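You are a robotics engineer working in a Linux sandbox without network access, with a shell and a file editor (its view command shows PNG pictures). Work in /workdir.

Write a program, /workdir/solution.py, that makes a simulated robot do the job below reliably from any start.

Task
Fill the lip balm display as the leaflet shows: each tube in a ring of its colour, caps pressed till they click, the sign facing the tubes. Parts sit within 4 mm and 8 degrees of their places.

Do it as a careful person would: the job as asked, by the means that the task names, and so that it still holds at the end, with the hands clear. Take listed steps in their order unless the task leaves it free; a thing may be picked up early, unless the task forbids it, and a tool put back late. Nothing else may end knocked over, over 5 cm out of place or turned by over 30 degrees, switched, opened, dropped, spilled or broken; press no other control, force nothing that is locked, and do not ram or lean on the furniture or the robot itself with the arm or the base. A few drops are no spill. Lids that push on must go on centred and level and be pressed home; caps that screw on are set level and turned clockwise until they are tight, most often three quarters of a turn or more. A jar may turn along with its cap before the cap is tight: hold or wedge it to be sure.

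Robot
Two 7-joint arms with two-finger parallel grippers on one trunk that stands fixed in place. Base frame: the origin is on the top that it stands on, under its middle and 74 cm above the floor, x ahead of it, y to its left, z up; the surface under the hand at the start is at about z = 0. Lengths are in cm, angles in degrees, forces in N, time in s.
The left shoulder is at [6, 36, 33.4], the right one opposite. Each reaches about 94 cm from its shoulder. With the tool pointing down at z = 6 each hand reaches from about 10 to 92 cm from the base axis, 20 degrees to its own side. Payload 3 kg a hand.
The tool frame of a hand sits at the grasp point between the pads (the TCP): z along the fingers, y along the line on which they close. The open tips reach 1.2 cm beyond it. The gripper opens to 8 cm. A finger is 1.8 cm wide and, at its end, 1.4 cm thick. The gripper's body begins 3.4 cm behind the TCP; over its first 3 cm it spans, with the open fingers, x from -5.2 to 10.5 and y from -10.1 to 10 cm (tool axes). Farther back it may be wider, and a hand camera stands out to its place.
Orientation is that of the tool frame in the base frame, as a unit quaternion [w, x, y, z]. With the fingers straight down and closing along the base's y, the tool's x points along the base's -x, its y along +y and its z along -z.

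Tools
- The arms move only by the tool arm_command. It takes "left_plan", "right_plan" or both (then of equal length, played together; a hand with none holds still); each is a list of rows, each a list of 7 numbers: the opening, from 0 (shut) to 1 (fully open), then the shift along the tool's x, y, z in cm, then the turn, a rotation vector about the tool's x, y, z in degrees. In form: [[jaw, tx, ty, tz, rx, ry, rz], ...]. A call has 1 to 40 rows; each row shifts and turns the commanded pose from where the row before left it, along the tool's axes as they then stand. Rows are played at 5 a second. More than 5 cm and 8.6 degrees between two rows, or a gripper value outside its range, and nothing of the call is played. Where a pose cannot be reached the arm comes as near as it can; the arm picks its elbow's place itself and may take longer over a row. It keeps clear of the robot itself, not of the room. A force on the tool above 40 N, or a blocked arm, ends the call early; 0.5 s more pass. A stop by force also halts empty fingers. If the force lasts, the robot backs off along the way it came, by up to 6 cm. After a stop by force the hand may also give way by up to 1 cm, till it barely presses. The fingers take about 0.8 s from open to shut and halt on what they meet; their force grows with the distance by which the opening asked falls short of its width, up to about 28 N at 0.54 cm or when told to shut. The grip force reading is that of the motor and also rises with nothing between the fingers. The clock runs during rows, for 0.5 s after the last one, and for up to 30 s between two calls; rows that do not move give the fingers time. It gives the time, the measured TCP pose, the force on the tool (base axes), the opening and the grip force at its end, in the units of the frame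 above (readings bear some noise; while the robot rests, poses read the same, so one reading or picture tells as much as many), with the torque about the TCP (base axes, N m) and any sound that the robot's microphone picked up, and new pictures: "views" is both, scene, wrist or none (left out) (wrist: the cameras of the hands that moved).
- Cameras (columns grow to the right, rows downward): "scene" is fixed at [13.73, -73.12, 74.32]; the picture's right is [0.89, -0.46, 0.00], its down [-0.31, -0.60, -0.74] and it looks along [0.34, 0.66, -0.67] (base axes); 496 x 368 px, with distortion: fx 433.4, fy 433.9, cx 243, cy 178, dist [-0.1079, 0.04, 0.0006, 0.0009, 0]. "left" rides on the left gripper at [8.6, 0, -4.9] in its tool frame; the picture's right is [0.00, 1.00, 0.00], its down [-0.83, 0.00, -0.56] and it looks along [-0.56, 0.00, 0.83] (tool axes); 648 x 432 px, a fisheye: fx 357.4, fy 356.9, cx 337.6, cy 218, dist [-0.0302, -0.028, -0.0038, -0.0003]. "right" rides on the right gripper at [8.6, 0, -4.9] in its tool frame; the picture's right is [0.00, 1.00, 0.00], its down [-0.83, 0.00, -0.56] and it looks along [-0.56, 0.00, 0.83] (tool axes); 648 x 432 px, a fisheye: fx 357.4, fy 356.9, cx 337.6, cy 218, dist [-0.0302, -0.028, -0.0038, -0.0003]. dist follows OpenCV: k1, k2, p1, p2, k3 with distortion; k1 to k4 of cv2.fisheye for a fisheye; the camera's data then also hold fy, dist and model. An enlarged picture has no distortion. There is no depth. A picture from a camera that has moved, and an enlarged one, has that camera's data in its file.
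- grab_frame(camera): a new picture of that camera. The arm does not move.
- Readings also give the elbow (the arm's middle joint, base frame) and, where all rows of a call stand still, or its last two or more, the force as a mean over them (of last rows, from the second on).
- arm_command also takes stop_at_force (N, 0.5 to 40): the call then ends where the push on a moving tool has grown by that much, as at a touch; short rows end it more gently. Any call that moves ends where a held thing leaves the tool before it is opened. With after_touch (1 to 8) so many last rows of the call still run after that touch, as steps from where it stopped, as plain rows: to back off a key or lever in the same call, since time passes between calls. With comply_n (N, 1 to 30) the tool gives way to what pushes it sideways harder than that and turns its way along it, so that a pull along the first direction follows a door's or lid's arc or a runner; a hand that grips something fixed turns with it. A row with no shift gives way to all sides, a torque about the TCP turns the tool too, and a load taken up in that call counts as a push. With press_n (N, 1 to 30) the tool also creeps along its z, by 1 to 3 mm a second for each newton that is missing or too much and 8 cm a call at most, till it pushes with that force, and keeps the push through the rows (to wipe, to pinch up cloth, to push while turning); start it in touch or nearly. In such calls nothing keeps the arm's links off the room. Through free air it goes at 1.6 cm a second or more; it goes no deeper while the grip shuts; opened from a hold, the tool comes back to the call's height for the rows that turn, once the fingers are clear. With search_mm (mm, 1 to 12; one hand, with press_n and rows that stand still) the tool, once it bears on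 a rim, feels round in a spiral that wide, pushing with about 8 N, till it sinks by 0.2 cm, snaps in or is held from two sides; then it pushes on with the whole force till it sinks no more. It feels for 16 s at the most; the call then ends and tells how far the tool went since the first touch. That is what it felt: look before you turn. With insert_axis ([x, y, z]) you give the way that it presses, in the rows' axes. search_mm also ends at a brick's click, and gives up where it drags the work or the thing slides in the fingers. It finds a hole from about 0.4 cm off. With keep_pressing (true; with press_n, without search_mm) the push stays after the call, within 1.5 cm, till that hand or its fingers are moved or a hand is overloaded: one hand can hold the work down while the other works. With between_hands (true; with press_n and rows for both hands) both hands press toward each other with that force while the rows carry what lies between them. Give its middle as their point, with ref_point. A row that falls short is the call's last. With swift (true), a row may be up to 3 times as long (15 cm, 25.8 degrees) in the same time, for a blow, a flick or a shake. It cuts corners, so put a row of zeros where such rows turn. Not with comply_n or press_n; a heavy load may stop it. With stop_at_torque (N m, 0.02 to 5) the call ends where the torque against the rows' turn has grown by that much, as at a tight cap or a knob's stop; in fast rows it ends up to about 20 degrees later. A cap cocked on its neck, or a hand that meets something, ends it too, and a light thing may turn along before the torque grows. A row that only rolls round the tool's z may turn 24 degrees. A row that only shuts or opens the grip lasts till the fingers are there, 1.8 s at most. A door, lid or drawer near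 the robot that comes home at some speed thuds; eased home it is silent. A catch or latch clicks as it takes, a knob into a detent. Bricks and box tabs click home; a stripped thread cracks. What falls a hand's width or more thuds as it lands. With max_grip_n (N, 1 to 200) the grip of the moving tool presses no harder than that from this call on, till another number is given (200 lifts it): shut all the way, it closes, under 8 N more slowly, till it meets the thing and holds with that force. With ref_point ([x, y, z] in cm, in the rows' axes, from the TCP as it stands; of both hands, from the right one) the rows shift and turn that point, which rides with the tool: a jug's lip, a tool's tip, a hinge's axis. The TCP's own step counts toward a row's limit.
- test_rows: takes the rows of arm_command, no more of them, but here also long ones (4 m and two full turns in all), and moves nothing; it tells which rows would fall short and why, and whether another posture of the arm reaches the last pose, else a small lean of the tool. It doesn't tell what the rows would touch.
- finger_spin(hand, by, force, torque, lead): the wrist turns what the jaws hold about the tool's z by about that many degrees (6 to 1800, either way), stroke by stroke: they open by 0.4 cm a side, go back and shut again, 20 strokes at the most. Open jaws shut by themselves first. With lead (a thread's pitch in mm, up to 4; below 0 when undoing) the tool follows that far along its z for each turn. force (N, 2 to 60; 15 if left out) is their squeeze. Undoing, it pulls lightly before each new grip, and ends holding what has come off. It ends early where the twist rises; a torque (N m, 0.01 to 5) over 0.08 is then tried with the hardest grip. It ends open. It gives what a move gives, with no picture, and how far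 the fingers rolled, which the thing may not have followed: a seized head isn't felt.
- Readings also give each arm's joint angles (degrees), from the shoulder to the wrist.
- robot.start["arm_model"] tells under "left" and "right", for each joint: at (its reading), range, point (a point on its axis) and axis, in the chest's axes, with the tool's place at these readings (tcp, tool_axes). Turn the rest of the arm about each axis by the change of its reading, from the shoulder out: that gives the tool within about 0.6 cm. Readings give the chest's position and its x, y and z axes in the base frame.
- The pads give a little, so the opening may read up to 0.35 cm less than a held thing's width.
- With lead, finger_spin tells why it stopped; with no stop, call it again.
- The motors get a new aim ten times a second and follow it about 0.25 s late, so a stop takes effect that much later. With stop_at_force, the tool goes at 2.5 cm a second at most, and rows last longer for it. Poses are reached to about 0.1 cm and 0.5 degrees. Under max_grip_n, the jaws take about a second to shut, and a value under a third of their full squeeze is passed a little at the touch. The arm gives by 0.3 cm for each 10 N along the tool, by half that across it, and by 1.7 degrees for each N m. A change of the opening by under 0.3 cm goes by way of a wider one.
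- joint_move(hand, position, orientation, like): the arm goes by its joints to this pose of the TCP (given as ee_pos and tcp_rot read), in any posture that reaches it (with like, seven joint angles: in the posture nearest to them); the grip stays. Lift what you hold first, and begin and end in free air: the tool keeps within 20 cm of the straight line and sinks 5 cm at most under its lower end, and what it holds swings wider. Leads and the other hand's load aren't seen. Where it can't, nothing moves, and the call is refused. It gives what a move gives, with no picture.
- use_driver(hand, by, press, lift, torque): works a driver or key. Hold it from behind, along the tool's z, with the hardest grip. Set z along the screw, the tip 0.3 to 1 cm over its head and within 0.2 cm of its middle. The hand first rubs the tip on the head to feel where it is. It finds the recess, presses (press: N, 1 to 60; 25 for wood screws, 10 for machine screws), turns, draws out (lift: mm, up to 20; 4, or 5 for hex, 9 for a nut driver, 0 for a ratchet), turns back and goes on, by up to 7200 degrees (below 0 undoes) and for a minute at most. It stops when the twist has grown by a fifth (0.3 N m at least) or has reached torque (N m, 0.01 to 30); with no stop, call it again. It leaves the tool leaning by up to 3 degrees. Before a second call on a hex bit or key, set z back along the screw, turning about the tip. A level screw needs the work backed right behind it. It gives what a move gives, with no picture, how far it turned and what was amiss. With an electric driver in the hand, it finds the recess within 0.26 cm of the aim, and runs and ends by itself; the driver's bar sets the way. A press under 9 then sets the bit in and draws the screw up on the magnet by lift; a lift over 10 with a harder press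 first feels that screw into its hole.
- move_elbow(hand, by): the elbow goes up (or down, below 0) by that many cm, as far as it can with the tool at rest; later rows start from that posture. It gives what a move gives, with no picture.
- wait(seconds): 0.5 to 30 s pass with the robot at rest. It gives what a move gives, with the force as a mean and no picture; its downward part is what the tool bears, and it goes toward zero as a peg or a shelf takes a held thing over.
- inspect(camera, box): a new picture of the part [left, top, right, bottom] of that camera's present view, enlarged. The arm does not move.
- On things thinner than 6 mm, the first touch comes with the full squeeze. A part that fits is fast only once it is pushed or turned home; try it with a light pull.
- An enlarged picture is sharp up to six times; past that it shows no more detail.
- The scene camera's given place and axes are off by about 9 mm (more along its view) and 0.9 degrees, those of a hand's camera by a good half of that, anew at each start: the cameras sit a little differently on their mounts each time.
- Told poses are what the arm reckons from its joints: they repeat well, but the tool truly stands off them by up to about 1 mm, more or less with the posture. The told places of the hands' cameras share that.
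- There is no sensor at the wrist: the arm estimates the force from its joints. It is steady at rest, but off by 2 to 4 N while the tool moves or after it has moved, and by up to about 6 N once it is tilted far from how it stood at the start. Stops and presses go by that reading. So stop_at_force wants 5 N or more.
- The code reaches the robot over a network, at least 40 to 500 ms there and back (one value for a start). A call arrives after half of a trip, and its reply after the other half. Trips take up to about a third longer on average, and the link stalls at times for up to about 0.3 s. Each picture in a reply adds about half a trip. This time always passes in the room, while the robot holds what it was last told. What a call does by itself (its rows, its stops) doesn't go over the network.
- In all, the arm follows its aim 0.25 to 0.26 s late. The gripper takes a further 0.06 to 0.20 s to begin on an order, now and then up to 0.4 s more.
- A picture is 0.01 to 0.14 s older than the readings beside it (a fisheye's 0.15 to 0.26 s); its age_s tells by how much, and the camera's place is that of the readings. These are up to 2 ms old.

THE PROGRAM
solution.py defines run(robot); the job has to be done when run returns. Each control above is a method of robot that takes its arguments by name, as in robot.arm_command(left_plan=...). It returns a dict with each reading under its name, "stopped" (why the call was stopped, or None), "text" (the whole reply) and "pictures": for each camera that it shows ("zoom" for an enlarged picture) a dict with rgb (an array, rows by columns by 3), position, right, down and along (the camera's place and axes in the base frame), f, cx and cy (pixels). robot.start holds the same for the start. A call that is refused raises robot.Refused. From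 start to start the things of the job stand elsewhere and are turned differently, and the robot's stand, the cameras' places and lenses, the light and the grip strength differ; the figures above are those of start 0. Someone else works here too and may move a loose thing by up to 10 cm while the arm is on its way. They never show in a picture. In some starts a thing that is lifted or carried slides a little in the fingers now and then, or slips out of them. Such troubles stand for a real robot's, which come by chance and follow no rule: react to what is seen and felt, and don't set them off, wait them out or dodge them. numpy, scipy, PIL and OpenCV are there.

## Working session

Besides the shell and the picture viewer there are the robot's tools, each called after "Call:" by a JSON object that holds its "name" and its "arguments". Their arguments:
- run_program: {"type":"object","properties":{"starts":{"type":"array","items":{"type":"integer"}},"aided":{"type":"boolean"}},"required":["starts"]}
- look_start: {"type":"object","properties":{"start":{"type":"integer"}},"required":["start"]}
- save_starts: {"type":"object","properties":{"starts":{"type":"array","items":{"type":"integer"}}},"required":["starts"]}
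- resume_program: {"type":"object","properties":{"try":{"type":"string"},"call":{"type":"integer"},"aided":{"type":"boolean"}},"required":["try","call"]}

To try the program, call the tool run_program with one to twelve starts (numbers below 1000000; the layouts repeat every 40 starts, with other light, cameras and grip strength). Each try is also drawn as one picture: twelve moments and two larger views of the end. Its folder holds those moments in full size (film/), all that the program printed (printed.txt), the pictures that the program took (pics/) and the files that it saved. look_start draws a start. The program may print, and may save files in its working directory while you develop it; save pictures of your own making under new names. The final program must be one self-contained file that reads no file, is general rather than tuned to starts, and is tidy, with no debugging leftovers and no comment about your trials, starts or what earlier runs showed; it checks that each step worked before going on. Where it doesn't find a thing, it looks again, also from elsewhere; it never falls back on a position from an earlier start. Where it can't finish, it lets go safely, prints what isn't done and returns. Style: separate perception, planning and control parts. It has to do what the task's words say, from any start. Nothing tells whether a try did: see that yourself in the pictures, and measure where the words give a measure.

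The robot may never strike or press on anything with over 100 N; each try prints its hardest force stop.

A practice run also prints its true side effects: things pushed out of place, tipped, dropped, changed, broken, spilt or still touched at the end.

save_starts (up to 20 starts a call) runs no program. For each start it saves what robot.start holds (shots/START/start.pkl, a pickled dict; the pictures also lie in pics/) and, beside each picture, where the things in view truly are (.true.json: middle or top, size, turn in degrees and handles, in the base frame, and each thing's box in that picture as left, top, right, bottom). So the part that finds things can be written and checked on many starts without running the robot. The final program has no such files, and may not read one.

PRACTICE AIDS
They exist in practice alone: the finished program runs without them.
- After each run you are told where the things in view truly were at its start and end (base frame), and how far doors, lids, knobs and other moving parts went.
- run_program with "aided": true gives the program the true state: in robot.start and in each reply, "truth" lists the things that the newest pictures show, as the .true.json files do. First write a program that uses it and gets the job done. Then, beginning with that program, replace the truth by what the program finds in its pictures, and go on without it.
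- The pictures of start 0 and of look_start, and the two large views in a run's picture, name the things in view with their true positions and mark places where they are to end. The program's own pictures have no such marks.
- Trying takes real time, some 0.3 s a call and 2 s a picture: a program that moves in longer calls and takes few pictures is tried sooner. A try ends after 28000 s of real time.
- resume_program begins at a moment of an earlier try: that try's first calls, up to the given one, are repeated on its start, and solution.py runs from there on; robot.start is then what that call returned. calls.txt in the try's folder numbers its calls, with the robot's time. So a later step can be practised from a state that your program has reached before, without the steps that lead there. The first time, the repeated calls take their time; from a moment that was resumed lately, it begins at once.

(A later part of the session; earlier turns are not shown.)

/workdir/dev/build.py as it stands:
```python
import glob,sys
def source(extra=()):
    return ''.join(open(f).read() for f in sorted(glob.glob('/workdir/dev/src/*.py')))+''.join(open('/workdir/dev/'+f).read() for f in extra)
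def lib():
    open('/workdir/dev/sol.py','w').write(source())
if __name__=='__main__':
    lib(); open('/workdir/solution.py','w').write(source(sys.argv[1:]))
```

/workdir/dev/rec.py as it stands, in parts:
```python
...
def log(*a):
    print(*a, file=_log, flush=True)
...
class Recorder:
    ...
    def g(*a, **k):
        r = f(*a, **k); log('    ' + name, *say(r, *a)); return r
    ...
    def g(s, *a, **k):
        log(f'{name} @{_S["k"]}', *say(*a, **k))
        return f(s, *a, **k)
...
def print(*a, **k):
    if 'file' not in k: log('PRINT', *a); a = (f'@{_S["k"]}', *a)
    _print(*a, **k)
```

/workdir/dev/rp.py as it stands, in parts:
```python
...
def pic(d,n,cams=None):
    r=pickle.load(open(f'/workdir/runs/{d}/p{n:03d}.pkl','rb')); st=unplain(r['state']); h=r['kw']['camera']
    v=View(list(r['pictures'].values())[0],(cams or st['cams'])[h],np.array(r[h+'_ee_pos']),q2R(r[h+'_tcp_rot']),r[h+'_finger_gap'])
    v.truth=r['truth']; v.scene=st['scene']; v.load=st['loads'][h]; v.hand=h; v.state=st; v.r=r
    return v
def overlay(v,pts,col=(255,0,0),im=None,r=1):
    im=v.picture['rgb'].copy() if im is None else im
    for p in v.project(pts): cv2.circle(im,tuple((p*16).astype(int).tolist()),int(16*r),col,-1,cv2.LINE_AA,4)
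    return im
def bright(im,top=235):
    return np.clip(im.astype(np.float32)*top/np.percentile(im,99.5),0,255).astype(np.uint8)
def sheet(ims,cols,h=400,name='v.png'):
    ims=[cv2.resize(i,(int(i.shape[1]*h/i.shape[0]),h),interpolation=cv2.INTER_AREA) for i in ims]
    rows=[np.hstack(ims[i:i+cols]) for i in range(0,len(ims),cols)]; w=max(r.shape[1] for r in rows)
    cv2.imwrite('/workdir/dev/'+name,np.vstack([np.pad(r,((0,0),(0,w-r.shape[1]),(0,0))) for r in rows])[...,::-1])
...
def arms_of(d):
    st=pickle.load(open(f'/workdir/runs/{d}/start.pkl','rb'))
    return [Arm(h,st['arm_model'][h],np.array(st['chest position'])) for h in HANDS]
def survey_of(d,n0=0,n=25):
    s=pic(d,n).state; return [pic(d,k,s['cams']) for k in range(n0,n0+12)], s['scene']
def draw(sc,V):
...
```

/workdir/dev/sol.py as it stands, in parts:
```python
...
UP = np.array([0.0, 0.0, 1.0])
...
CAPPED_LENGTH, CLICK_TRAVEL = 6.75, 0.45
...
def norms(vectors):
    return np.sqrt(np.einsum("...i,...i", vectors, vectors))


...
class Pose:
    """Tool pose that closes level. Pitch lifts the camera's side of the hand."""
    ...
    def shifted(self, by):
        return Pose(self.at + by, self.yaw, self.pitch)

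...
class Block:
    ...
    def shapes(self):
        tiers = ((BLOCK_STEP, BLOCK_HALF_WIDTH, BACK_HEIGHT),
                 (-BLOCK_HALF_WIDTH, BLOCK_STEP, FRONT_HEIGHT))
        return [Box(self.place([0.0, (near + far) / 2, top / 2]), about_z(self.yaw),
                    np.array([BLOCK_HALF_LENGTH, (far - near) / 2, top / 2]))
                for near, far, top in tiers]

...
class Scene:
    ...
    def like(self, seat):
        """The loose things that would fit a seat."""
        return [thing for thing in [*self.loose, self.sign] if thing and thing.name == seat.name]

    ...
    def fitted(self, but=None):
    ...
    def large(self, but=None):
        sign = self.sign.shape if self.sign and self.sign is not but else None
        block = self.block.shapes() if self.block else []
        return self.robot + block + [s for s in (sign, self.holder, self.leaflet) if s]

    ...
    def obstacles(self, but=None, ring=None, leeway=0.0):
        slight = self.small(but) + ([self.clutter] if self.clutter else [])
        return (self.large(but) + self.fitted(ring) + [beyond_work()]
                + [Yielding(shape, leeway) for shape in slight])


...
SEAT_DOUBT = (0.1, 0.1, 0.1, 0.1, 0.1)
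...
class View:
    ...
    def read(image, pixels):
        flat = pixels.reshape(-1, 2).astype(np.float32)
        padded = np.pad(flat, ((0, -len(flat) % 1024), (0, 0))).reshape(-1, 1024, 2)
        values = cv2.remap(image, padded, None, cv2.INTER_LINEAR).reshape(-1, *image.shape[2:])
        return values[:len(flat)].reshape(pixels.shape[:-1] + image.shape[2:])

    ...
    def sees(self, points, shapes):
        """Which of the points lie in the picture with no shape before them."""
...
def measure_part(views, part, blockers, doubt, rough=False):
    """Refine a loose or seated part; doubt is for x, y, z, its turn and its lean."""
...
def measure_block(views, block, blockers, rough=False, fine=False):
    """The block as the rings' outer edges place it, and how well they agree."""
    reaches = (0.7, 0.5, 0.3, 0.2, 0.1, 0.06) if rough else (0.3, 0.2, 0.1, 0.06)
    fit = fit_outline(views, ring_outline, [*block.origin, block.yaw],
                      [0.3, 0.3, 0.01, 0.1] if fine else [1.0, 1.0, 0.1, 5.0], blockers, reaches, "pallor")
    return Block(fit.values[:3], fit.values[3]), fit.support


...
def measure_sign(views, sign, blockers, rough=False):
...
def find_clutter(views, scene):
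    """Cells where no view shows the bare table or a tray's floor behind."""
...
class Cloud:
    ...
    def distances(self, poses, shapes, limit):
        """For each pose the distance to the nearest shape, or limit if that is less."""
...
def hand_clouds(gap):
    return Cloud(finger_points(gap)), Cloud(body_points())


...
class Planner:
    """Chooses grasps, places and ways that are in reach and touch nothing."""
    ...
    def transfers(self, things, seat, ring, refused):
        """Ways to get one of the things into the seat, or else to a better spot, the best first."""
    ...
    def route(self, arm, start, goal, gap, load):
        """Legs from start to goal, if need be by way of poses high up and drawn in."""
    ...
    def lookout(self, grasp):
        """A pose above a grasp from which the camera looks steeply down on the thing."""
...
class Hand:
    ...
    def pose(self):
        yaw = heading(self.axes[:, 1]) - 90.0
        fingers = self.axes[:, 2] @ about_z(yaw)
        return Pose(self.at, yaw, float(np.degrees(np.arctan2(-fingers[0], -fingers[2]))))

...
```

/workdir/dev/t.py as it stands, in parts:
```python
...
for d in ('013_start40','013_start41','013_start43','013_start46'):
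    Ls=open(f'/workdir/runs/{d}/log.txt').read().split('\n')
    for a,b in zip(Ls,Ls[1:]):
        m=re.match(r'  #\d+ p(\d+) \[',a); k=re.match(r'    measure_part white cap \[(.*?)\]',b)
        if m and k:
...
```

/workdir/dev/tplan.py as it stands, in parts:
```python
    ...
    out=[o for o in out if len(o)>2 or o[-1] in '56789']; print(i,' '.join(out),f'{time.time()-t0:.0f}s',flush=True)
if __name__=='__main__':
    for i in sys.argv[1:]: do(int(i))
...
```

```bash
dmesg 2>/dev/null | grep -i -E 'oom|killed' | tail -3; cd /workdir/runs; show(){ grep -v '^  #[0-9]* t[0-9]' 014_start$1/log.txt | awk -v a=$2 -v b=$3 '/@[0-9]+|^  #[0-9]+/{match($0,/[@#][0-9]+/); k=substr($0,RSTART+1,RLENGTH-1)+0} k>=a && k<=b' | cut -c1-${4:-230}; }; echo 117; show 117 255 275; echo 110; show 110 130 150; echo 105; show 105 205 228; echo 93; show 93 232 254; echo 85; show 85 252 270
```

```text
117
  #255 p061 
  #260 p062 
  #263 p063 
    find_parts g(42.8,-21.3)0.51 wL(42.5,-34.6)0.35
PRINT the green tube is no longer as it was seen
attempt @263 tube 4
pick @264 left green tube [ 42.79 -21.29   3.  ] pose [ 42.79 -21.29   4.2 ] 250 0.0 gap 3.2 cost 0.0
  #266 p064 
    find_parts gL(43.0,-20.6)0.30
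    measure_part green tube [ 42.68 -21.21   2.99] d [-0.11  0.07 -0.01] sup 0.66 err [-0.12 -0.01 -0.01] yaw 146.0 tilt 0
  #268 p065 [215, 134, 459, 378]
    measure_part green tube [ 42.73 -21.21   3.  ] d [ 0.05 -0.    0.02] sup 0.89 err [-0.07 -0.01  0.  ] yaw 146.0 tilt 0
fit @272
110
  #131 p036 
  #134 p037 
  #137 p038 
    find_parts o(31.6,-32.0)0.85 o(33.1,-22.5)0.84 g(40.7,-32.1)0.43
PRINT the orange tube is no longer as it was seen
attempt @137 tube 3
pick @138 left orange tube [ 33.07 -22.54   3.5 ] pose [ 33.07 -22.54   4.7 ] 240 0.0 gap 3.2 cost 0.8
  #140 p039 
    find_parts o(31.6,-32.0)0.96 o(32.0,-30.3)0.55 oL(33.5,-23.1)0.46 g(40.0,-30.5)0.25 wL(42.7,-25.5)0.28
    measure_part orange tube [ 33.04 -22.55   3.51] d [-0.04 -0.01  0.01] sup 0.55 err [-0.06  0.05  0.01] yaw -123.0 tilt 0
  #142 p040 [213, 136, 459, 382]
    measure_part orange tube [ 33.07 -22.6    3.56] d [ 0.04 -0.05  0.05] sup 0.87 err [-0.03 -0.    0.06] yaw -123.0 tilt 0
fit @146
  #150 p041 
    measure_load [ 0.07 -0.    1.04] -1.4 d [ 0.11 -0.   -0.1 ] 1.6 sup 0.83 err [0.03 0.11 0.19] yaw -97.0 tilt 0 own 1.5
    measure_block [34.22 10.45  0.04] -94.1 d [-0.05  0.07  0.  ] sup 1.00 err [-0.08  0.05  0.04] yaw -94.0 tilt 0
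105
  #206 p051 [260, 230, 410, 380]
    measure_part white cap [52.32  8.99  1.07] d [-0.    0.03  0.  ] sup 0.00 err [-4.48 -2.31 -0.03] yaw -1.0 tilt 0
look_round @206
  #210 p052 
  #213 p053 
  #217 p054 
    find_parts w(44.2,11.6)0.63 w(56.9,11.1)0.56
PRINT the white cap is no longer as it was seen
attempt @217 cap 2
pick @220 left white cap [44.25 11.64  1.05] pose [44.25 11.64  1.7 ] 240 0.0 gap 3.2 cost 0.2
  #223 p055 
    find_parts w(44.0,11.7)0.62
    measure_part white cap [44.18 11.85  1.07] d [-0.07  0.21  0.02] sup 0.66 err [-0.02  0.05 -0.03] yaw -106.0 tilt 0
  #225 p056 [261, 224, 415, 378]
    measure_part white cap [44.19 11.81  1.04] d [ 0.01 -0.04 -0.02] sup 0.97 err [-0.01  0.01 -0.06] yaw -106.0 tilt 0
93
  #232 p056 [256, 212, 414, 370]
    measure_part white cap [45.31 16.94  1.06] d [ 0. -0.  0.] sup 0.00 err [ 0.01 -5.76 -0.04] yaw 126.0 tilt 0
look_round @232
  #236 p057 
  #239 p058 
  #242 p059 
    find_parts w(45.1,22.6)0.88
PRINT the white cap is no longer as it was seen
attempt @242 cap 3
pick @245 right white cap [45.1  22.64  1.05] pose [45.1  22.64  1.7 ] 160 0.0 gap 3.2 cost 0.1
  #248 p060 
    find_parts w(45.0,22.7)0.95
    measure_part white cap [45.23 22.64  1.06] d [0.13 0.   0.01] sup 0.85 err [-0.07 -0.06 -0.04] yaw 126.0 tilt 0
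  #250 p061 [260, 224, 414, 378]
    measure_part white cap [45.27 22.63  1.01] d [ 0.05 -0.01 -0.05] sup 0.97 err [-0.03 -0.07 -0.09] yaw 126.0 tilt 0
fit @254
85
  #254 p061 
  #257 p062 
  #260 p063 
    find_parts g(51.0,-19.1)0.66 g(44.3,-17.0)0.64 wL(42.4,-29.6)0.36
PRINT the green tube is no longer as it was seen
attempt @260 tube 4
pick @263 right green tube [ 51.04 -19.14   3.  ] pose [ 51.04 -19.14   4.2 ] 20 0.0 gap 3.2 cost 0.1
  #265 p064 
    find_parts w(51.6,-19.2)0.22
    measure_part green tube [ 51.16 -19.32   2.99] d [ 0.12 -0.18 -0.01] sup 0.73 err [ 0.06 -0.02 -0.01] yaw 48.0 tilt 0
  #267 p065 [216, 137, 460, 381]
    measure_part green tube [ 51.12 -19.29   2.98] d [-0.04  0.03 -0.01] sup 0.85 err [ 0.02  0.01 -0.02] yaw 48.0 tilt 0
```

```bash
cd /workdir/dev; cat > lg <<'EOF'
#!/bin/bash
# lg run a b [width] [all]
f=/workdir/runs/$1/log.txt
if [ -z "$5" ]; then grep -v '^  #[0-9]* t[0-9]' $f; else cat $f; fi | awk -v a=$2 -v b=$3 '/^[a-z_]+ @[0-9]+|^  #[0-9]+/{match($0,/[@#][0-9]+/); k=substr($0,RSTART+1,RLENGTH-1)+0} k>=a && k<=b' | cut -c1-${4:-200}
EOF
chmod +x lg; ./lg 014_start84 372 560 170 | grep -v '^  #[0-9]* p[0-9]* $' | grep -v -E 'is_seated|measure_part (orange|purple|green)' | head -120
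```

```text
  #372 p084 [195, 154, 473, 432]
    measure_load [ 0.09 -0.03  0.6 ] 0.7 d [-0.04  0.02  0.02] 0.1 sup 0.94 err [0.04 0.01 0.02] yaw 157.0 tilt 0 own 0.2
confirm @379
  #380 p085 [214, 128, 454, 368]
    measure_part white cap [46.6  20.83  6.96] d [-0.06  0.08  0.04] sup 0.78 err [0.   0.03 0.06] yaw 157.0 tilt 0
    measure_part white cap [46.64 20.65  7.22] d [-0.02 -0.1  -0.15] sup 0.72 err [ 0.04 -0.15  0.32] yaw 157.0 tilt 0
attempt @380 cap 5
check_ends @380
look_round @380
  #381 test right hand would fall short: row 4, 5, 6 (row 4: the arm would meet the other arm; short by 1.9 cm and 0.0 degrees; no clear posture reaches the last pose fro
    find_parts wL(18.5,32.7)0.90
PRINT the white cap is no longer as it was seen
attempt @387 cap 5
check_ends @389
look_round @389
look_everywhere @389
    measure_block [41.71 16.82  0.07] 177.22 d [-0.13 -0.03  0.05] sup 0.79 err [-0.09  0.02  0.07] yaw 177.0 tilt 0
take_stock @414
  #417 p100 [211, 90, 463, 342]
  #420 p101 [210, 90, 462, 342]
  #423 p102 [210, 89, 462, 341]
    measure_block [41.8  16.88  0.01] 177.08 d [ 0.09  0.06 -0.06] sup 0.98 err [-0.    0.08  0.01] yaw 177.0 tilt 0
    measure_part white cap [48.61 15.51  8.67] d [-0.03 -0.02 -0.04] sup 0.84 err [ 0.01  0.01 -0.03] yaw 166.0 tilt 0
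    measure_part white cap [48.6  15.51  8.69] d [-0.04 -0.02 -0.48] sup 0.86 err [ 0.    0.01 -0.01] yaw 166.0 tilt 0
    measure_part white cap [44.08 15.78  8.67] d [ 0.04  0.02 -0.04] sup 0.88 err [-0.02  0.08 -0.03] yaw 22.0 tilt 0
    measure_part white cap [44.09 15.78  8.69] d [ 0.04  0.02 -0.47] sup 0.89 err [-0.01  0.08 -0.01] yaw 22.0 tilt 0
    measure_part white cap [39.46 16.    8.67] d [ 0.    0.   -0.04] sup 0.83 err [ 0.06  0.1  -0.03] yaw -103.0 tilt 0
    measure_part white cap [39.46 16.    8.69] d [ 0.01  0.   -0.47] sup 0.80 err [ 0.06  0.1  -0.01] yaw -103.0 tilt 0
    measure_part white cap [34.89 16.24  8.67] d [ 0.03  0.01 -0.04] sup 0.86 err [-0.01  0.04 -0.03] yaw -120.0 tilt 0
    measure_part white cap [34.89 16.24  8.69] d [ 0.03  0.01 -0.47] sup 0.83 err [-0.01  0.04 -0.01] yaw -120.0 tilt 0
    measure_part white cap [46.59 20.88  6.88] d [-0.02  0.05 -0.04] sup 0.80 err [-0.01  0.08 -0.02] yaw 157.0 tilt 0
    measure_part white cap [46.59 20.88  6.91] d [-0.02  0.04 -0.46] sup 0.75 err [-0.01  0.08  0.01] yaw 157.0 tilt 0
    measure_part white cap [42.1  21.05  7.01] d [ 0.08 -0.02  0.1 ] sup 0.22 err [-4.5   0.25  0.11] yaw 157.0 tilt 0
    measure_part white cap [42.02 21.11  7.26] d [ 0.    0.04 -0.1 ] sup 0.18 err [-4.58  0.31  0.36] yaw 157.0 tilt 0
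    measure_part white cap [37.33 21.36  6.98] d [-0.09  0.05  0.06] sup 0.25 err [ 2.43  5.16 -1.72] yaw -120.0 tilt 0
    measure_part white cap [37.32 21.36  7.36] d [-0.1   0.05 -0.01] sup 0.17 err [ 2.42  5.16 -1.34] yaw -120.0 tilt 0
    measure_sign [43.39 38.47  6.54] -89.8 sup 0.76 err [-0.11 -0.03  0.04] yaw -90.0 tilt 0
    measure_sign [35.6  44.15  6.54] -0.1 sup 0.35 err [-7.9   5.65  0.04] yaw -90.0 tilt 0
    measure_sign [ 28.26 -57.05   6.5 ] -180.0 sup 0.16 err [-15.24 -95.55   0.  ] yaw -90.0 tilt 0
    measure_sign [ 28.89 -45.32   6.51] -179.7 sup 0.21 err [-14.61 -83.82   0.01] yaw -90.0 tilt 0
    find_parts w(44.4,26.6)0.83 wL(18.5,32.6)0.69 gL(31.5,-39.5)0.25 gL(42.0,-43.1)0.23
PRINT the white cap is no longer as it was seen
attempt @423 cap 5
check_ends @425
look_round @425
look_everywhere @425
    measure_block [41.71 16.82  0.05] 177.17 d [-0.09 -0.05  0.04] sup 0.86 err [-0.09  0.02  0.05] yaw 177.0 tilt 0
take_stock @450
  #455 p115 [211, 90, 463, 342]
  #458 p116 [210, 91, 462, 343]
  #461 p117 [210, 91, 462, 343]
    measure_block [41.8  16.87  0.07] 177.14 d [0.09 0.05 0.02] sup 0.99 err [0.   0.07 0.07] yaw 177.0 tilt 0
    measure_part white cap [48.59 15.5   8.72] d [-0.05 -0.02 -0.05] sup 0.80 err [-0.01  0.    0.02] yaw 166.0 tilt 0
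    measure_part white cap [48.59 15.5   8.74] d [-0.05 -0.03 -0.48] sup 0.78 err [-0.01 -0.    0.04] yaw 166.0 tilt 0
    measure_part white cap [44.08 15.78  8.72] d [ 0.03  0.03 -0.05] sup 0.78 err [-0.02  0.08  0.02] yaw 22.0 tilt 0
    measure_part white cap [44.08 15.77  8.74] d [ 0.03  0.02 -0.48] sup 0.77 err [-0.02  0.07  0.04] yaw 22.0 tilt 0
    measure_part white cap [39.46 15.98  8.72] d [ 0.01 -0.01 -0.05] sup 0.75 err [0.06 0.08 0.02] yaw -103.0 tilt 0
    measure_part white cap [39.46 15.97  8.74] d [ 0.01 -0.01 -0.48] sup 0.76 err [0.06 0.07 0.04] yaw -103.0 tilt 0
    measure_part white cap [34.9  16.22  8.72] d [ 0.04  0.01 -0.05] sup 0.85 err [-0.    0.02  0.02] yaw -120.0 tilt 0
    measure_part white cap [34.9  16.22  8.74] d [ 0.04  0.01 -0.48] sup 0.86 err [0.   0.02 0.04] yaw -120.0 tilt 0
    measure_part white cap [46.58 20.88  6.92] d [-0.03  0.04 -0.05] sup 0.81 err [-0.02  0.08  0.02] yaw 157.0 tilt 0
    measure_part white cap [46.57 20.86  6.96] d [-0.03  0.03 -0.46] sup 0.78 err [-0.03  0.06  0.06] yaw 157.0 tilt 0
    measure_part white cap [42.13 21.11  6.99] d [0.12 0.05 0.02] sup 0.29 err [-4.47  0.31  0.09] yaw 157.0 tilt 0
    measure_part white cap [42.   21.14  7.39] d [-0.01  0.08 -0.03] sup 0.19 err [-4.6   0.34  0.49] yaw 157.0 tilt 0
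    measure_part white cap [37.37 21.36  7.07] d [-0.05  0.07  0.1 ] sup 0.25 err [ 2.47  5.16 -1.63] yaw -120.0 tilt 0
    measure_part white cap [37.34 21.34  7.42] d [-0.08  0.05 -0.  ] sup 0.20 err [ 2.44  5.14 -1.28] yaw -120.0 tilt 0
    measure_sign [43.38 38.51  6.49] -89.9 sup 0.74 err [-0.12  0.01 -0.01] yaw -90.0 tilt 0
    measure_sign [ 49.32 -25.25   6.47] -91.9 sup 0.17 err [  5.82 -63.75  -0.03] yaw -90.0 tilt 0
    measure_sign [28.28 62.38  6.46] -0.2 sup 0.27 err [-15.22  23.88  -0.04] yaw -90.0 tilt 0
    measure_sign [38.81 25.78  6.62] -0.1 sup 0.31 err [ -4.69 -12.72   0.12] yaw -90.0 tilt 0
    find_parts w(44.4,26.8)0.86 wL(18.5,32.5)0.65 gL(28.1,-38.5)0.26 gL(35.9,-39.5)0.22
PRINT the white cap is no longer as it was seen
attempt @461 cap 5
check_ends @461
look_round @461
  #462 test right hand would fall short: row 5, 6, 7 (row 5: the arm would meet the other arm; short by 1.4 cm and 5.0 degrees; no clear posture reaches the last pose fro
    find_parts wL(18.6,32.7)0.92
PRINT the white cap is no longer as it was seen
attempt @468 cap 5
check_ends @468
  #471 p120 [281, 159, 389, 267]
    measure_part white cap [18.67 32.76  0.82] d [0.09 0.02 0.  ] sup 0.80 err [0.07 0.06 0.02] yaw 145.0 tilt 90
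    hollowness -1.0 0.16
  #472 test right hand would fall short: row 1, 2, 3, 4, 5, 6, 7, 8, 9, 10, 11, 12, 13, 14, 15, 16, 17 (row 1: the arm would meet the other arm; short by 13.6 cm and 0.0 
pick @475 left white cap [44.35 26.75  1.05] pose [44.35 26.75  2.3 ] 250 0.0 gap 2.2 cost 3.6
    find_parts w(44.4,26.7)0.96
    measure_part white cap [44.5  26.87  1.06] d [0.15 0.12 0.01] sup 0.69 err [-0.1   0.07 -0.04] yaw -107.0 tilt 0
  #481 p122 [261, 222, 417, 378]
    measure_part white cap [44.53 26.84  1.03] d [ 0.03 -0.03 -0.03] sup 0.94 err [-0.07  0.04 -0.07] yaw -107.0 tilt 0
fit @485
    measure_load [ 0.04 -0.07  1.45] 1.1 d [ 0.04 -0.07  0.06] 0.9 sup 0.95 err [-0.13 -0.02 -0.11] yaw -50.0 tilt 0 own 0.8
    measure_block [41.68 16.79 -0.03] 177.1 d [-0.12 -0.08 -0.1 ] sup 0.94 err [-0.12 -0.01 -0.03] yaw 177.0 tilt 0
  #491 p124 [204, 170, 466, 432]
    measure_load [-0.02 -0.08  1.47] 1.0 d [-0.06 -0.01  0.02] 0.1 sup 0.93 err [-0.03 -0.05 -0.07] yaw -50.0 tilt 1 own 0.1
confirm @498
  #499 p125 [218, 125, 446, 353]
    measure_part white cap [41.95 21.03  6.84] d [ 0.02  0.03 -0.03] sup 0.89 err [-0.05  0.03 -0.06] yaw -50.0 tilt 0
    measure_part white cap [41.93 21.05  7.26] d [ 0.01  0.05 -0.06] sup 0.37 err [-0.07  0.05  0.36] yaw -50.0 tilt 0
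attempt @499 cap 6
  #502 test right hand would fall short: row 9, 10, 11, 12, 13, 14, 15, 16 (row 9: the arm would meet the robot's body; short by 0.7 cm and 0.0 degrees; another posture o
  #503 test right hand would fall short: row 14, 15 (row 14: the arm would meet the robot's body; short by 0.7 cm and 0.0 degrees; another posture of the arm reaches the 
pick @504 left white cap [18.57 32.74  0.82] pose [18.74 32.58  1.66] 316 50.0 gap 4.1 cost 9.2
    find_parts wL(18.5,32.6)0.89
    measure_part white cap [18.49 32.69  0.83] d [-0.09 -0.05  0.01] sup 0.83 err [-0.11 -0.01  0.03] yaw 145.0 tilt 90
PRINT the left arm fell short
attempt @509 cap 6
  #512 test right hand would fall short: row 14, 15 (row 14: the arm would meet the robot's body; short by 0.7 cm and 0.0 degrees; another posture of the arm reaches the 
PRINT no white cap is in sight and in reach
look_everywhere @512
    measure_block [41.72 16.83  0.06] 177.16 d [0.03 0.04 0.1 ] sup 0.79 err [-0.08  0.03  0.06] yaw 177.0 tilt 0
take_stock @539
  #542 p139 [210, 90, 462, 342]
  #545 p140 [211, 91, 463, 343]
  #548 p141 [209, 88, 463, 342]
    measure_block [41.79 16.87  0.04] 177.08 d [ 0.08  0.04 -0.02] sup 0.99 err [-0.01  0.07  0.04] yaw 177.0 tilt 0
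    measure_part white cap [48.6  15.51  8.69] d [-0.04 -0.01 -0.05] sup 0.84 err [-0.    0.01 -0.01] yaw 166.0 tilt 0
    measure_part white cap [48.6  15.51  8.72] d [-0.04 -0.01 -0.48] sup 0.85 err [-0.    0.01  0.02] yaw 166.0 tilt 0
    measure_part white cap [44.08 15.78  8.69] d [ 0.04  0.03 -0.05] sup 0.83 err [-0.02  0.08 -0.01] yaw 22.0 tilt 0
    measure_part white cap [44.08 15.78  8.71] d [ 0.04  0.03 -0.48] sup 0.82 err [-0.02  0.08  0.01] yaw 22.0 tilt 0
    measure_part white cap [39.45 15.99  8.69] d [ 0.    0.01 -0.06] sup 0.83 err [ 0.05  0.09 -0.01] yaw -103.0 tilt 0
```

```bash
cd /workdir/dev; ./lg 014_start85 462 565 190 | grep -v '^  #[0-9]* p[0-9]* $' | awk '/^take_stock/{s=1} /find_parts/{s=0} !s' | head -60; echo; ./lg 014_start93 380 395 260 | head -20
```

```text
    find_parts w(42.3,46.5)0.33
    measure_part white cap [41.71 36.96  1.55] d [0. 0. 0.] sup 0.00 err [-0.09 -0.14 -0.05] yaw -71.0 tilt 0
look_round @463
    find_parts w(41.8,37.0)0.97 w(39.6,47.1)0.26 wL(43.3,48.0)0.31 wL(33.3,45.8)0.30
PRINT the white cap is no longer as it was seen
attempt @475 cap 6
pick @476 right white cap [41.82 37.    1.55] pose [41.33 37.09  2.76] 350 -30.0 gap 3.2 cost 10.8
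    find_parts
    measure_part white cap [41.82 37.    1.55] d [0. 0. 0.] sup 0.00 err [ 0.02 -0.1  -0.05] yaw -71.0 tilt 0
look_round @479
    find_parts w(41.9,37.0)0.97 w(39.5,47.1)0.26 wL(43.4,48.1)0.30 wL(33.4,45.7)0.32
PRINT the white cap is no longer as it was seen
attempt @489 cap 6
PRINT no white cap is in sight and in reach
look_everywhere @489
    measure_block [41.92  0.26  0.07] -65.1 d [ 0.1  -0.08  0.07] sup 0.81 err [ 0.02 -0.04  0.07] yaw -65.0 tilt 0
    find_parts w(41.8,37.1)0.92 gL(36.9,-51.3)0.36 gL(42.1,-53.4)0.26 gL(31.6,-49.6)0.26 w(39.3,47.1)0.22
attempt @526 cap 6
pick @529 right white cap [41.75 37.08  1.55] pose [41.25 37.08  2.29] 0 -30.0 gap 3.2 cost 9.3
    find_parts w(42.2,46.5)0.33
    measure_part white cap [41.75 37.08  1.55] d [0. 0. 0.] sup 0.00 err [-0.05 -0.02 -0.05] yaw -71.0 tilt 0
look_round @534
    find_parts w(41.9,37.0)0.97 w(39.5,47.1)0.27 w(43.2,47.7)0.26 wL(33.0,45.8)0.32
PRINT the white cap is no longer as it was seen
attempt @544 cap 6
pick @547 right white cap [41.86 37.04  1.55] pose [41.37 37.12  2.76] 350 -30.0 gap 3.2 cost 10.9
    find_parts
    measure_part white cap [41.86 37.04  1.55] d [0. 0. 0.] sup 0.00 err [ 0.06 -0.06 -0.05] yaw -71.0 tilt 0
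look_round @550
    find_parts w(41.9,37.0)0.96 w(39.5,47.1)0.27 w(43.1,47.5)0.29 wL(33.6,45.6)0.30
PRINT the white cap is no longer as it was seen
attempt @562 cap 6
PRINT no white cap is in sight and in reach
look_everywhere @562

  #381 p087 
    measure_load [0.04 0.01 1.09] 28.5 d [-0.25  0.01  0.28] 1.5 sup 0.90 err [-0.15  0.15 -0.09] yaw -28.0 tilt 0 own 1.6
    measure_block [28.7  -4.38 -0.09] -1.02 d [-0.09  0.04 -0.25] sup 0.94 err [-0.1   0.02 -0.09] yaw -1.0 tilt 0
  #383 p088 [196, 152, 476, 432]
    measure_load [0.15 0.02 1.08] 30.6 d [ 0.11  0.02 -0.01] 2.1 sup 0.94 err [-0.12  0.08 -0.14] yaw -28.0 tilt 2 own 2.2
    measure_part orange tube [28.61 -8.57  4.11] d [-0.01  0.   -0.  ] sup 0.93 err [-0.09  0.03 -0.09] yaw 136.0 tilt 0
confirm @390
  #391 p089 [203, 64, 473, 334]
    measure_part white cap [28.67 -8.59  6.75] d [ 0.06 -0.02 -0.06] sup 0.91 err [-0.03  0.01 -0.15] yaw -28.0 tilt 0
    measure_part white cap [28.62 -8.53  7.32] d [0.01 0.04 0.05] sup 0.51 err [-0.08  0.07  0.42] yaw -28.0 tilt 0
    is_seated white cap True
attempt @391 cap 6
PRINT no white cap is in sight and in reach
look_everywhere @393
  #395 p090 
```

```bash
cd /workdir/dev; ./lg 014_start85 455 480 150 | grep -E '^  #|pick'; cat > t1.py <<'EOF'
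from rp import *
d='014_start93'
v=pic(d,90); sc=v.scene
print([(p.name,p.centre,p.axis,round(p.score,2)) for p in sc.loose])
V,_=survey_of(d,0,25); sc.clutter=find_clutter(V,replace(pic(d,21).scene))
pl=Planner(arms_of(d),sc)
seat=sc.seat('cap',6)
tr=pl.transfers(sc.like(seat),seat,6,lambda t:False); print(len(tr))
sc2=replace(sc,clutter=None); pl2=Planner(pl.arms,sc2)
tr=pl2.transfers(sc.like(seat),seat,6,lambda t:False); print(len(tr),[(t.grasp.arm.name,t.grasp.pose.yaw,t.grasp.pose.pitch,t.seats,t.cost) for t in tr])
im=draw(sc,V); sheet([np.ascontiguousarray(im[:,:300])],1,700)
EOF
OMP_NUM_THREADS=1 python t1.py
```

```text
  #457 p104 [218, 130, 454, 366]
pick @460 right white cap [41.71 36.96  1.55] pose [41.21 36.96  2.29] 0 -30.0 gap 3.2 cost 9.2
  #463 p105 
  #467 p106 
  #470 p107 
  #475 p108 
pick @476 right white cap [41.82 37.    1.55] pose [41.33 37.09  2.76] 350 -30.0 gap 3.2 cost 10.8
  #479 p109 
[('white cap', array([15.89, 31.25,  1.05]), array([0., 0., 1.]), 0.5)]
2
2 [('right', np.float64(350.0), 50.0, False, np.float64(10.35680892781538)), ('right', np.float64(340.0), 50.0, False, np.float64(10.912397113845303))]
```

```bash
cd /workdir/dev; ./lg 014_start93 391 393 250 all| tail -5; cat >> t1.py <<'EOF'
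t=tr[0]; g=t.grasp; arm=g.arm; lo=pl.lookout(g)
print('lookout',lo.at,lo.yaw,lo.pitch,'grasp',g.pose.at,'goal',t.goal.at,t.goal.yaw,t.goal.pitch)
start=Pose(np.array([31.7,-66.6,32.]),-50.,0.)
for a,b in ((start,lo),(lo,g.pose),(g.pose,t.goal)):
    print(pl.route(arm,a.shifted(3*UP),b.shifted(3*UP),3.0,None) is not None)
for p in (lo,g.pose,t.goal):
    for z in (3,6,10,15,20,25):
        q=p.shifted(z*UP); print(z,[round(float(c.distances([q],sc.obstacles(),3).min()),2) for c in hand_clouds(3.0)],end=' ')
    print()
EOF
OMP_NUM_THREADS=1 python t1.py | tail -7; cat > t2.py <<'EOF'
from rp import *
ims=[]
for n in (105,109):
    v=pic('014_start85',n); ims.append(overlay(v,np.array([[41.8,37.1,1.6]]),im=bright(v.picture['rgb']),r=3))
ims.append(cv2.imread('v.png')[...,::-1])
sheet(ims,3,420,'v2.png')
EOF
python t2.py
```

```text
attempt @391 cap 6
  #392 t651 arm r 9  [39.68, -14.6, 31.04] F [0.1, -0.2, 0.2] g 2.28 q [-84, 48, 123, 144, -41, 71, -64]
  #393 t655 joi r 0 {'hand': 'right', 'position': [39.68, -14.6, 31.04], 'orientation': [-0.002, 0.903, -0.43, 0.0], 'like': [31.666791354474068, -24.490974227016746, -0.0017311195231078085, 147.29192586447107, -0.0024033137583108445, 57.197806818352
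PRINT no white cap is in sight and in reach
look_everywhere @393
lookout [16.46 31.15 10.19] 350.0 50.0 grasp [16.46 31.15  2.19] goal [35.46 14.2   2.19] 160.0 49.99988714432811
False
False
True
3 [1.65, 0.14] 6 [1.65, -0.18] 10 [1.65, -1.41] 15 [0.77, -1.41] 20 [-0.35, -0.64] 25 [-0.35, 2.4] 
3 [1.65, 0.54] 6 [1.65, 0.54] 10 [1.65, 0.54] 15 [1.65, -1.18] 20 [1.65, -1.41] 25 [-0.35, -1.41] 
3 [3.0, 3.0] 6 [3.0, 3.0] 10 [3.0, 3.0] 15 [3.0, 3.0] 20 [3.0, 3.0] 25 [3.0, 3.0] 
```

View /workdir/dev/v2.png

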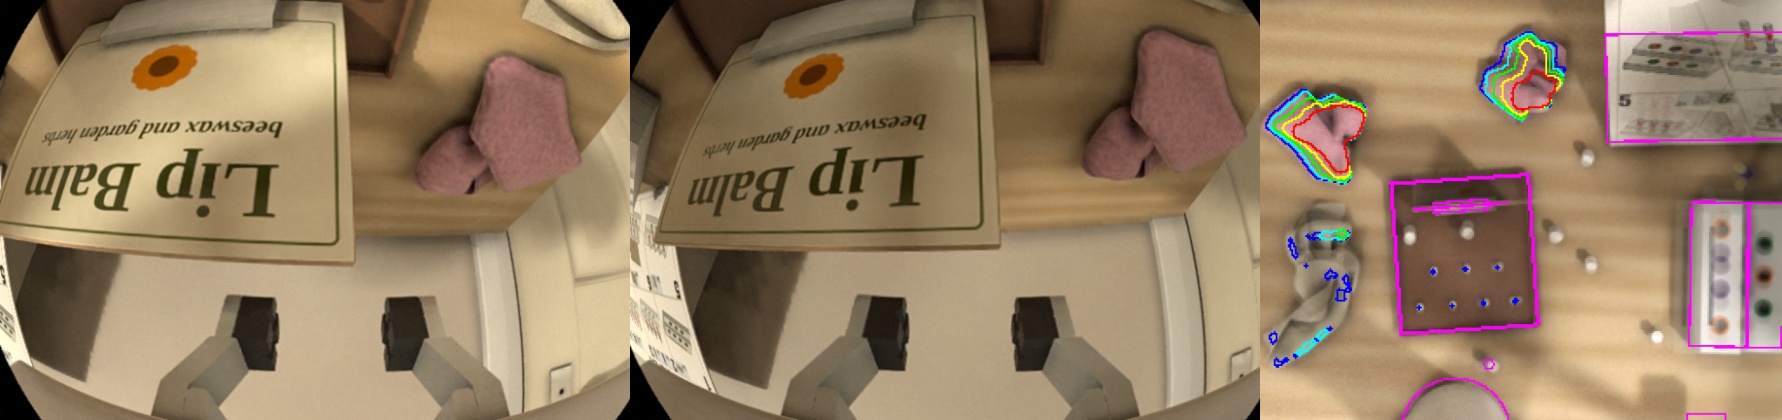

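```bash
cd /workdir/dev; cat > tstock.py <<'EOF'
from rp import *
import os
def stocks(d):
    L=open(f'/workdir/runs/{d}/log.txt').read().split('\n'); out=[]
    for i,l in enumerate(L):
        if l.startswith('take_stock'):
            ps=[]
            for m in L[i+1:]:
                if 'measure_block' in m: break
                r=re.match(r'  #\d+ p(\d+)',m)
                if r: ps.append(int(r.group(1)))
            out.append(ps)
    return out
if __name__=='__main__':
  for d in sys.argv[1:]:
    for ps in stocks(d)[:3]:
        V=[pic(d,n) for n in ps]; sc=V[0].scene
        if not V: print(d,'none'); continue
        sc.block,_=measure_block(V,sc.block,sc.fitted(),rough=True)
        T=np.array([t['centre'] for v in V for t in v.truth]); row=[]
        for ring in range(7):
            bl=sc.large()+sc.fitted(ring)
            seeing=[v for v in V if v.sees(sc.seat('cap',ring).centre[None],bl)[0]]
            s=[]
            for kind in ('tube','cap'):
                seat=sc.seat(kind,ring); tr=norms(T-seat.centre).min()<0.7
                f,sup=max((measure_part(seeing,replace(seat,centre=seat.centre+r*UP),bl,SEAT_DOUBT) for r in (0,CLICK_TRAVEL)),key=lambda r:r[1])
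                s.append(f'{"+" if tr else "-"}{sup:.2f}')
            row.append(f'{len(seeing)}:'+'/'.join(s))
        seat=sc.seat('sign'); f,sup=measure_sign(V,seat,sc.block.shapes()+sc.fitted())
        print(d[4:],ps[0],' '.join(row),'S',"+" if norms(T-seat.centre).min()<0.7 else "-",f'{sup:.2f}')
EOF
OMP_NUM_THREADS=1 python tstock.py 014_start{80,82,83,84,85,93,96,105,110,117}; ./lg 014_start105 560 566 | grep -v '^  #'
```

```text
start80 114 3:+0.34/+0.78 3:+0.36/+0.81 3:+0.36/+0.81 3:+0.37/+0.75 3:+0.35/+0.84 3:+0.37/+0.79 3:+0.30/+0.80 S + 0.36
start80 129 3:+0.24/+0.81 3:+0.29/+0.76 3:+0.31/+0.80 3:+0.32/+0.72 3:+0.34/+0.81 3:+0.37/+0.79 3:+0.36/+0.80 S + 0.37
start80 144 3:+0.32/+0.75 3:+0.35/+0.83 3:+0.36/+0.79 3:+0.37/+0.77 3:+0.34/+0.81 3:+0.37/+0.80 3:+0.32/+0.78 S + 0.34
start82 82 3:+0.26/+0.55 3:+0.32/+0.71 3:+0.30/+0.79 3:+0.32/+0.78 3:+0.71/-0.28 3:+0.73/-0.29 3:-0.22/-0.10 S - 0.12
start82 97 3:+0.25/+0.66 3:+0.32/+0.69 3:+0.34/+0.88 3:+0.30/+0.79 3:+0.72/-0.25 3:+0.75/-0.24 3:-0.18/-0.08 S - 0.10
start82 112 3:+0.25/+0.52 3:+0.33/+0.65 3:+0.32/+0.72 3:+0.30/+0.79 3:+0.72/-0.29 3:+0.76/-0.30 3:-0.18/-0.13 S - 0.13
start83 96 3:+0.25/+0.78 3:+0.29/+0.76 3:+0.36/+0.76 3:+0.38/+0.69 3:+0.32/+0.76 3:+0.33/+0.71 3:+0.37/+0.79 S + 0.67
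start84 100 3:+0.36/+0.86 3:+0.38/+0.89 3:+0.35/+0.83 3:+0.38/+0.86 3:+0.35/+0.80 3:+0.78/-0.22 3:+0.83/-0.25 S - 0.19
start84 115 3:+0.35/+0.80 3:+0.39/+0.78 3:+0.35/+0.76 3:+0.34/+0.86 3:+0.36/+0.81 3:+0.86/-0.29 3:+0.81/-0.25 S - 0.19
start84 139 3:+0.37/+0.85 3:+0.40/+0.83 3:+0.34/+0.83 3:+0.35/+0.87 3:+0.36/+0.76 3:+0.39/+0.74 3:+0.82/-0.23 S - 0.18
start85 125 3:+0.34/+0.82 3:+0.35/+0.88 3:+0.39/+0.85 3:+0.33/+0.85 3:+0.36/+0.85 3:+0.37/+0.81 3:+0.86/-0.23 S - 0.22
start85 148 3:+0.34/+0.92 3:+0.38/+0.86 3:+0.37/+0.81 3:+0.31/+0.80 3:+0.37/+0.85 3:+0.39/+0.82 3:+0.89/-0.24 S - 0.23
start85 167 3:+0.33/+0.85 3:+0.37/+0.86 3:+0.39/+0.85 3:+0.34/+0.84 3:+0.35/+0.85 3:+0.36/+0.82 3:+0.87/-0.21 S - 0.24
start93 102 3:+0.32/+0.66 3:+0.33/+0.64 3:+0.31/+0.59 3:+0.30/+0.68 3:+0.31/+0.69 3:+0.34/+0.67 3:+0.61/-0.31 S - 0.10
start93 117 3:+0.33/+0.82 3:+0.32/+0.79 3:+0.32/+0.72 3:+0.24/+0.60 3:+0.37/+0.72 3:+0.35/+0.63 3:+0.58/-0.26 S - 0.06
start93 132 3:+0.30/+0.73 3:+0.32/+0.65 3:+0.31/+0.74 3:+0.29/+0.68 3:+0.31/+0.65 3:+0.38/+0.68 3:+0.68/-0.26 S - 0.08
start96 95 3:+0.31/+0.60 3:+0.34/+0.63 3:+0.29/+0.70 3:+0.26/+0.65 3:+0.32/+0.75 3:+0.39/+0.76 3:+0.29/+0.69 S + 0.73
start105 138 3:+0.28/+0.66 3:+0.25/+0.66 3:+0.28/+0.64 3:+0.31/+0.63 3:+0.29/+0.69 3:+0.31/+0.67 3:+0.33/+0.69 S + 0.32
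start105 153 3:+0.29/+0.72 3:+0.34/+0.73 3:+0.37/+0.72 3:+0.32/+0.78 3:+0.30/+0.77 3:+0.32/+0.82 3:+0.30/+0.78 S + 0.37
start105 168 3:+0.30/+0.72 3:+0.28/+0.80 3:+0.28/+0.68 3:+0.27/+0.68 3:+0.29/+0.61 3:+0.28/+0.61 3:+0.27/+0.65 S + 0.30
start110 107 3:+0.36/+0.72 3:+0.31/+0.78 3:+0.33/+0.82 3:+0.29/+0.82 3:+0.34/+0.85 3:+0.38/+0.81 3:+0.36/+0.83 S + 0.36
start110 122 3:+0.27/+0.67 3:+0.31/+0.71 3:+0.30/+0.73 3:+0.28/+0.79 3:+0.35/+0.64 3:+0.34/+0.75 3:+0.34/+0.78 S + 0.48
start110 137 3:+0.32/+0.74 3:+0.29/+0.72 3:+0.30/+0.76 3:+0.26/+0.81 3:+0.39/+0.85 3:+0.40/+0.83 3:+0.36/+0.86 S + 0.40
start117 99 3:+0.36/+0.74 3:+0.38/+0.74 3:+0.32/+0.75 3:+0.34/+0.65 3:+0.36/+0.69 3:+0.39/+0.70 3:+0.31/+0.70 S + 0.70
    measure_sign [34.29  7.48  9.04] -9.6 sup 0.33 err [0.09 0.08 0.04] yaw -9.0 tilt 2
    is_seated sign False
PRINT the sign is not in its place
look_everywhere @564
```

```bash
cd /workdir/dev; grep find_parts ../runs/014_start82/log.txt | head -1; ./lg 014_start82 297 335 250 | grep find_parts; ./lg 014_start82 366 375 200 all | grep -v measure_| tail -14;  ./lg 014_start105 908 919 200 all | grep -v measure_| tail -11; grep -h -A1 "^    measure_part white cap.*" ../runs/014_start8[03]/log.txt | grep -c snap; grep -B3 -A2 snap ../runs/014_start83/log.txt | cut -c1-150 | head -14
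```

```text
    find_parts o(46.0,-43.3)0.77 o(50.8,-40.8)0.69 w(43.7,30.6)0.70 o(33.4,-51.0)0.74 p(41.2,-17.6)0.65 p(49.2,-15.3)0.66 wL(34.0,5.9)0.68 w(46.2,-5.5)0.60 w(29.5,13.1)0.63 w(21.7,5.6)0.55 w(18.0,23.4)0.53 w(50.8,5.9)0.57 g(31.0,-44.5)0.53 gL(37.5,-61.6)0.32 gL(28.1,-59.0)0.28 w(39.5,37.0)0.21 gL(51.5,-32.5)0.25
    find_parts w(43.7,30.7)0.81 wL(34.0,5.8)0.72 w(18.0,23.4)0.56 g(51.2,-33.0)0.46 gL(36.9,-61.1)0.39 gL(30.7,-59.8)0.31 gL(42.3,-62.4)0.27 gL(26.1,-60.1)0.22
    is_seated white cap False
    is_seated green tube False
    find_parts w(43.7,30.7)0.69 wL(34.0,5.9)0.69 w(18.0,23.5)0.52 g(51.1,-33.1)0.51 gL(36.8,-61.1)0.35 gL(31.5,-59.4)0.27 wL(39.8,37.0)0.23
attempt @367 cap 0
press_cap @367
  #369 t639 arm r 9  [29.13, -17.21, 13.94] F [0.5, -1.3, 0.2] g 0.0 q [67, -14, -35, 163, 4, 45, -151]
  #370 t643 arm r 18 {'stop_at_force': 7.0} [29.36, -17.08, 11.17] F [0.4, 0.0, 4.1] g 0.0 q [70, -7, -36, 163, 11, 40, -156] stopped in row 17 (right hand): the force on the tool changed by as much a
  #371 t645 arm r 6  [29.71, -16.94, 11.04] F [1.9, -1.9, 23.4] g 0.0 q [70, -6, -36, 163, 12, 39, -157]
  #372 t646 arm r 3  [29.73, -16.88, 11.02] F [3.2, -1.4, 33.0] g 0.0 q [70, -6, -36, 163, 12, 39, -157]
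  #373 t647 arm r 3  [29.93, -16.83, 10.98] F [0.7, -2.7, 3.1] g 0.08 q [70, -6, -36, 162, 12, 39, -157] stops so far: 1, the hardest at 40 N stopped in row 3 (right hand): the force on the tool passe
  #374 t649 arm r 6  [29.95, -16.81, 15.01] F [0.4, -1.7, 0.6] g 0.0 q [66, -15, -34, 162, 3, 46, -150] stops so far: 1, the hardest at 40 N
PRINT the cap did not click
  #375 t651 arm r 6  [29.93, -16.82, 18.99] F [-0.3, -3.9, -0.6] g 0.0 q [63, -22, -31, 161, -1, 54, -146] stops so far: 1, the hardest at 40 N
look_everywhere @375
  #911 t1696 arm l 15  [31.17, 3.41, 14.08] F [-0.5, -1.0, -0.7] g 0.0 q [44, -1, 8, 154, 1, 27, -7]
  #912 t1699 arm l 18 {'stop_at_force': 7.0} [31.22, 3.3, 11.52] F [-1.3, -0.3, 1.1] g 0.0 q [44, 3, 8, 154, -2, 22, -6] stopped in row 16 (left hand): the force on the tool changed by as much as was 
  #913 t1701 arm l 6  [31.3, 3.19, 11.34] F [-2.8, -2.2, 17.0] g 0.0 q [45, 4, 7, 154, -6, 22, -2]
  #914 t1702 arm l 3  [31.35, 3.16, 11.28] F [-4.7, -1.7, 21.2] g 0.0 q [45, 4, 7, 154, -7, 22, -1]
  #915 t1704 arm l 3  [31.39, 3.14, 11.25] F [-4.7, -1.7, 25.5] g 0.0 q [46, 4, 6, 154, -8, 22, 0]
  #916 t1705 arm l 3  [31.44, 3.08, 11.23] F [-4.9, -1.5, 28.5] g 0.0 q [46, 4, 6, 154, -9, 22, 1]
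  #917 t1707 arm l 5  [31.33, 3.33, 11.5] F [0.3, -1.2, 3.1] g 0.0 q [44, 4, 8, 154, -3, 22, -5]
  #918 t1709 arm l 6  [31.31, 3.43, 15.23] F [-2.3, 0.2, -1.1] g 0.0 q [44, -3, 8, 154, 1, 29, -8]
PRINT the cap did not click
  #919 t1710 arm l 6  [31.25, 3.46, 19.25] F [-1.3, -1.3, -2.4] g 0.0 q [44, -10, 8, 153, 2, 36, -9]
look_everywhere @919
0
  #164 t274 arm l 3  [27.89, -14.01, 11.53] F [-2.1, -0.9, -0.3] g 1.58 q [52, 20, 14, 128, -9, 33, -39]
  #165 t275 arm l 3  [27.91, -14.06, 11.03] F [-2.7, 0.2, -0.4] g 1.58 q [52, 21, 14, 128, -9, 31, -39]
  #166 t278 arm l 9 {'stop_at_force': 9.0} [27.95, -14.04, 9.55] F [-2.2, 0.1, -1.5] g 1.58 q [52, 23, 14, 128, -10, 30, -38]
  #167 t280 arm l 6  [27.99, -14.18, 9.31] F [-3.0, 1.7, 11.6] g 1.58 q [52, 23, 13, 128, -10, 29, -38] heard: snap
  #168 t281 arm l 3  [27.93, -14.07, 9.33] F [-2.4, 0.5, -0.6] g 1.58 q [52, 23, 14, 128, -10, 29, -38]
  #169 t282 arm l 2  [27.93, -14.07, 9.32] F [-2.4, 0.4, -1.5] g 2.29 q [52, 23, 14, 128, -10, 29, -38]
--
  #190 t312 arm l 3  [28.81, -9.56, 11.62] F [-2.8, 0.0, -0.2] g 1.57 q [50, 15, 12, 136, -5, 28, -44]
  #191 t313 arm l 3  [28.81, -9.54, 11.1] F [-3.0, -0.3, 0.5] g 1.57 q [50, 16, 12, 136, -6, 28, -44]
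  #192 t315 arm l 9 {'stop_at_force': 9.0} [28.85, -9.61, 9.59] F [-1.9, -0.4, -1.2] g 1.57 q [50, 18, 12, 136, -6, 26, -44]
  #193 t317 arm l 6  [28.9, -9.71, 9.37] F [-2.7, 2.8, 12.4] g 1.58 q [50, 19, 12, 135, -6, 26, -44] heard: snap
  #194 t318 arm l 3  [28.86, -9.58, 9.41] F [-2.7, -1.0, -0.2] g 1.58 q [50, 19, 12, 136, -6, 26, -44]
  #195 t320 arm l 2  [28.82, -9.61, 9.4] F [-3.2, -0.9, -1.8] g 2.27 q [50, 19, 12, 136, -6, 26, -44]
--
```

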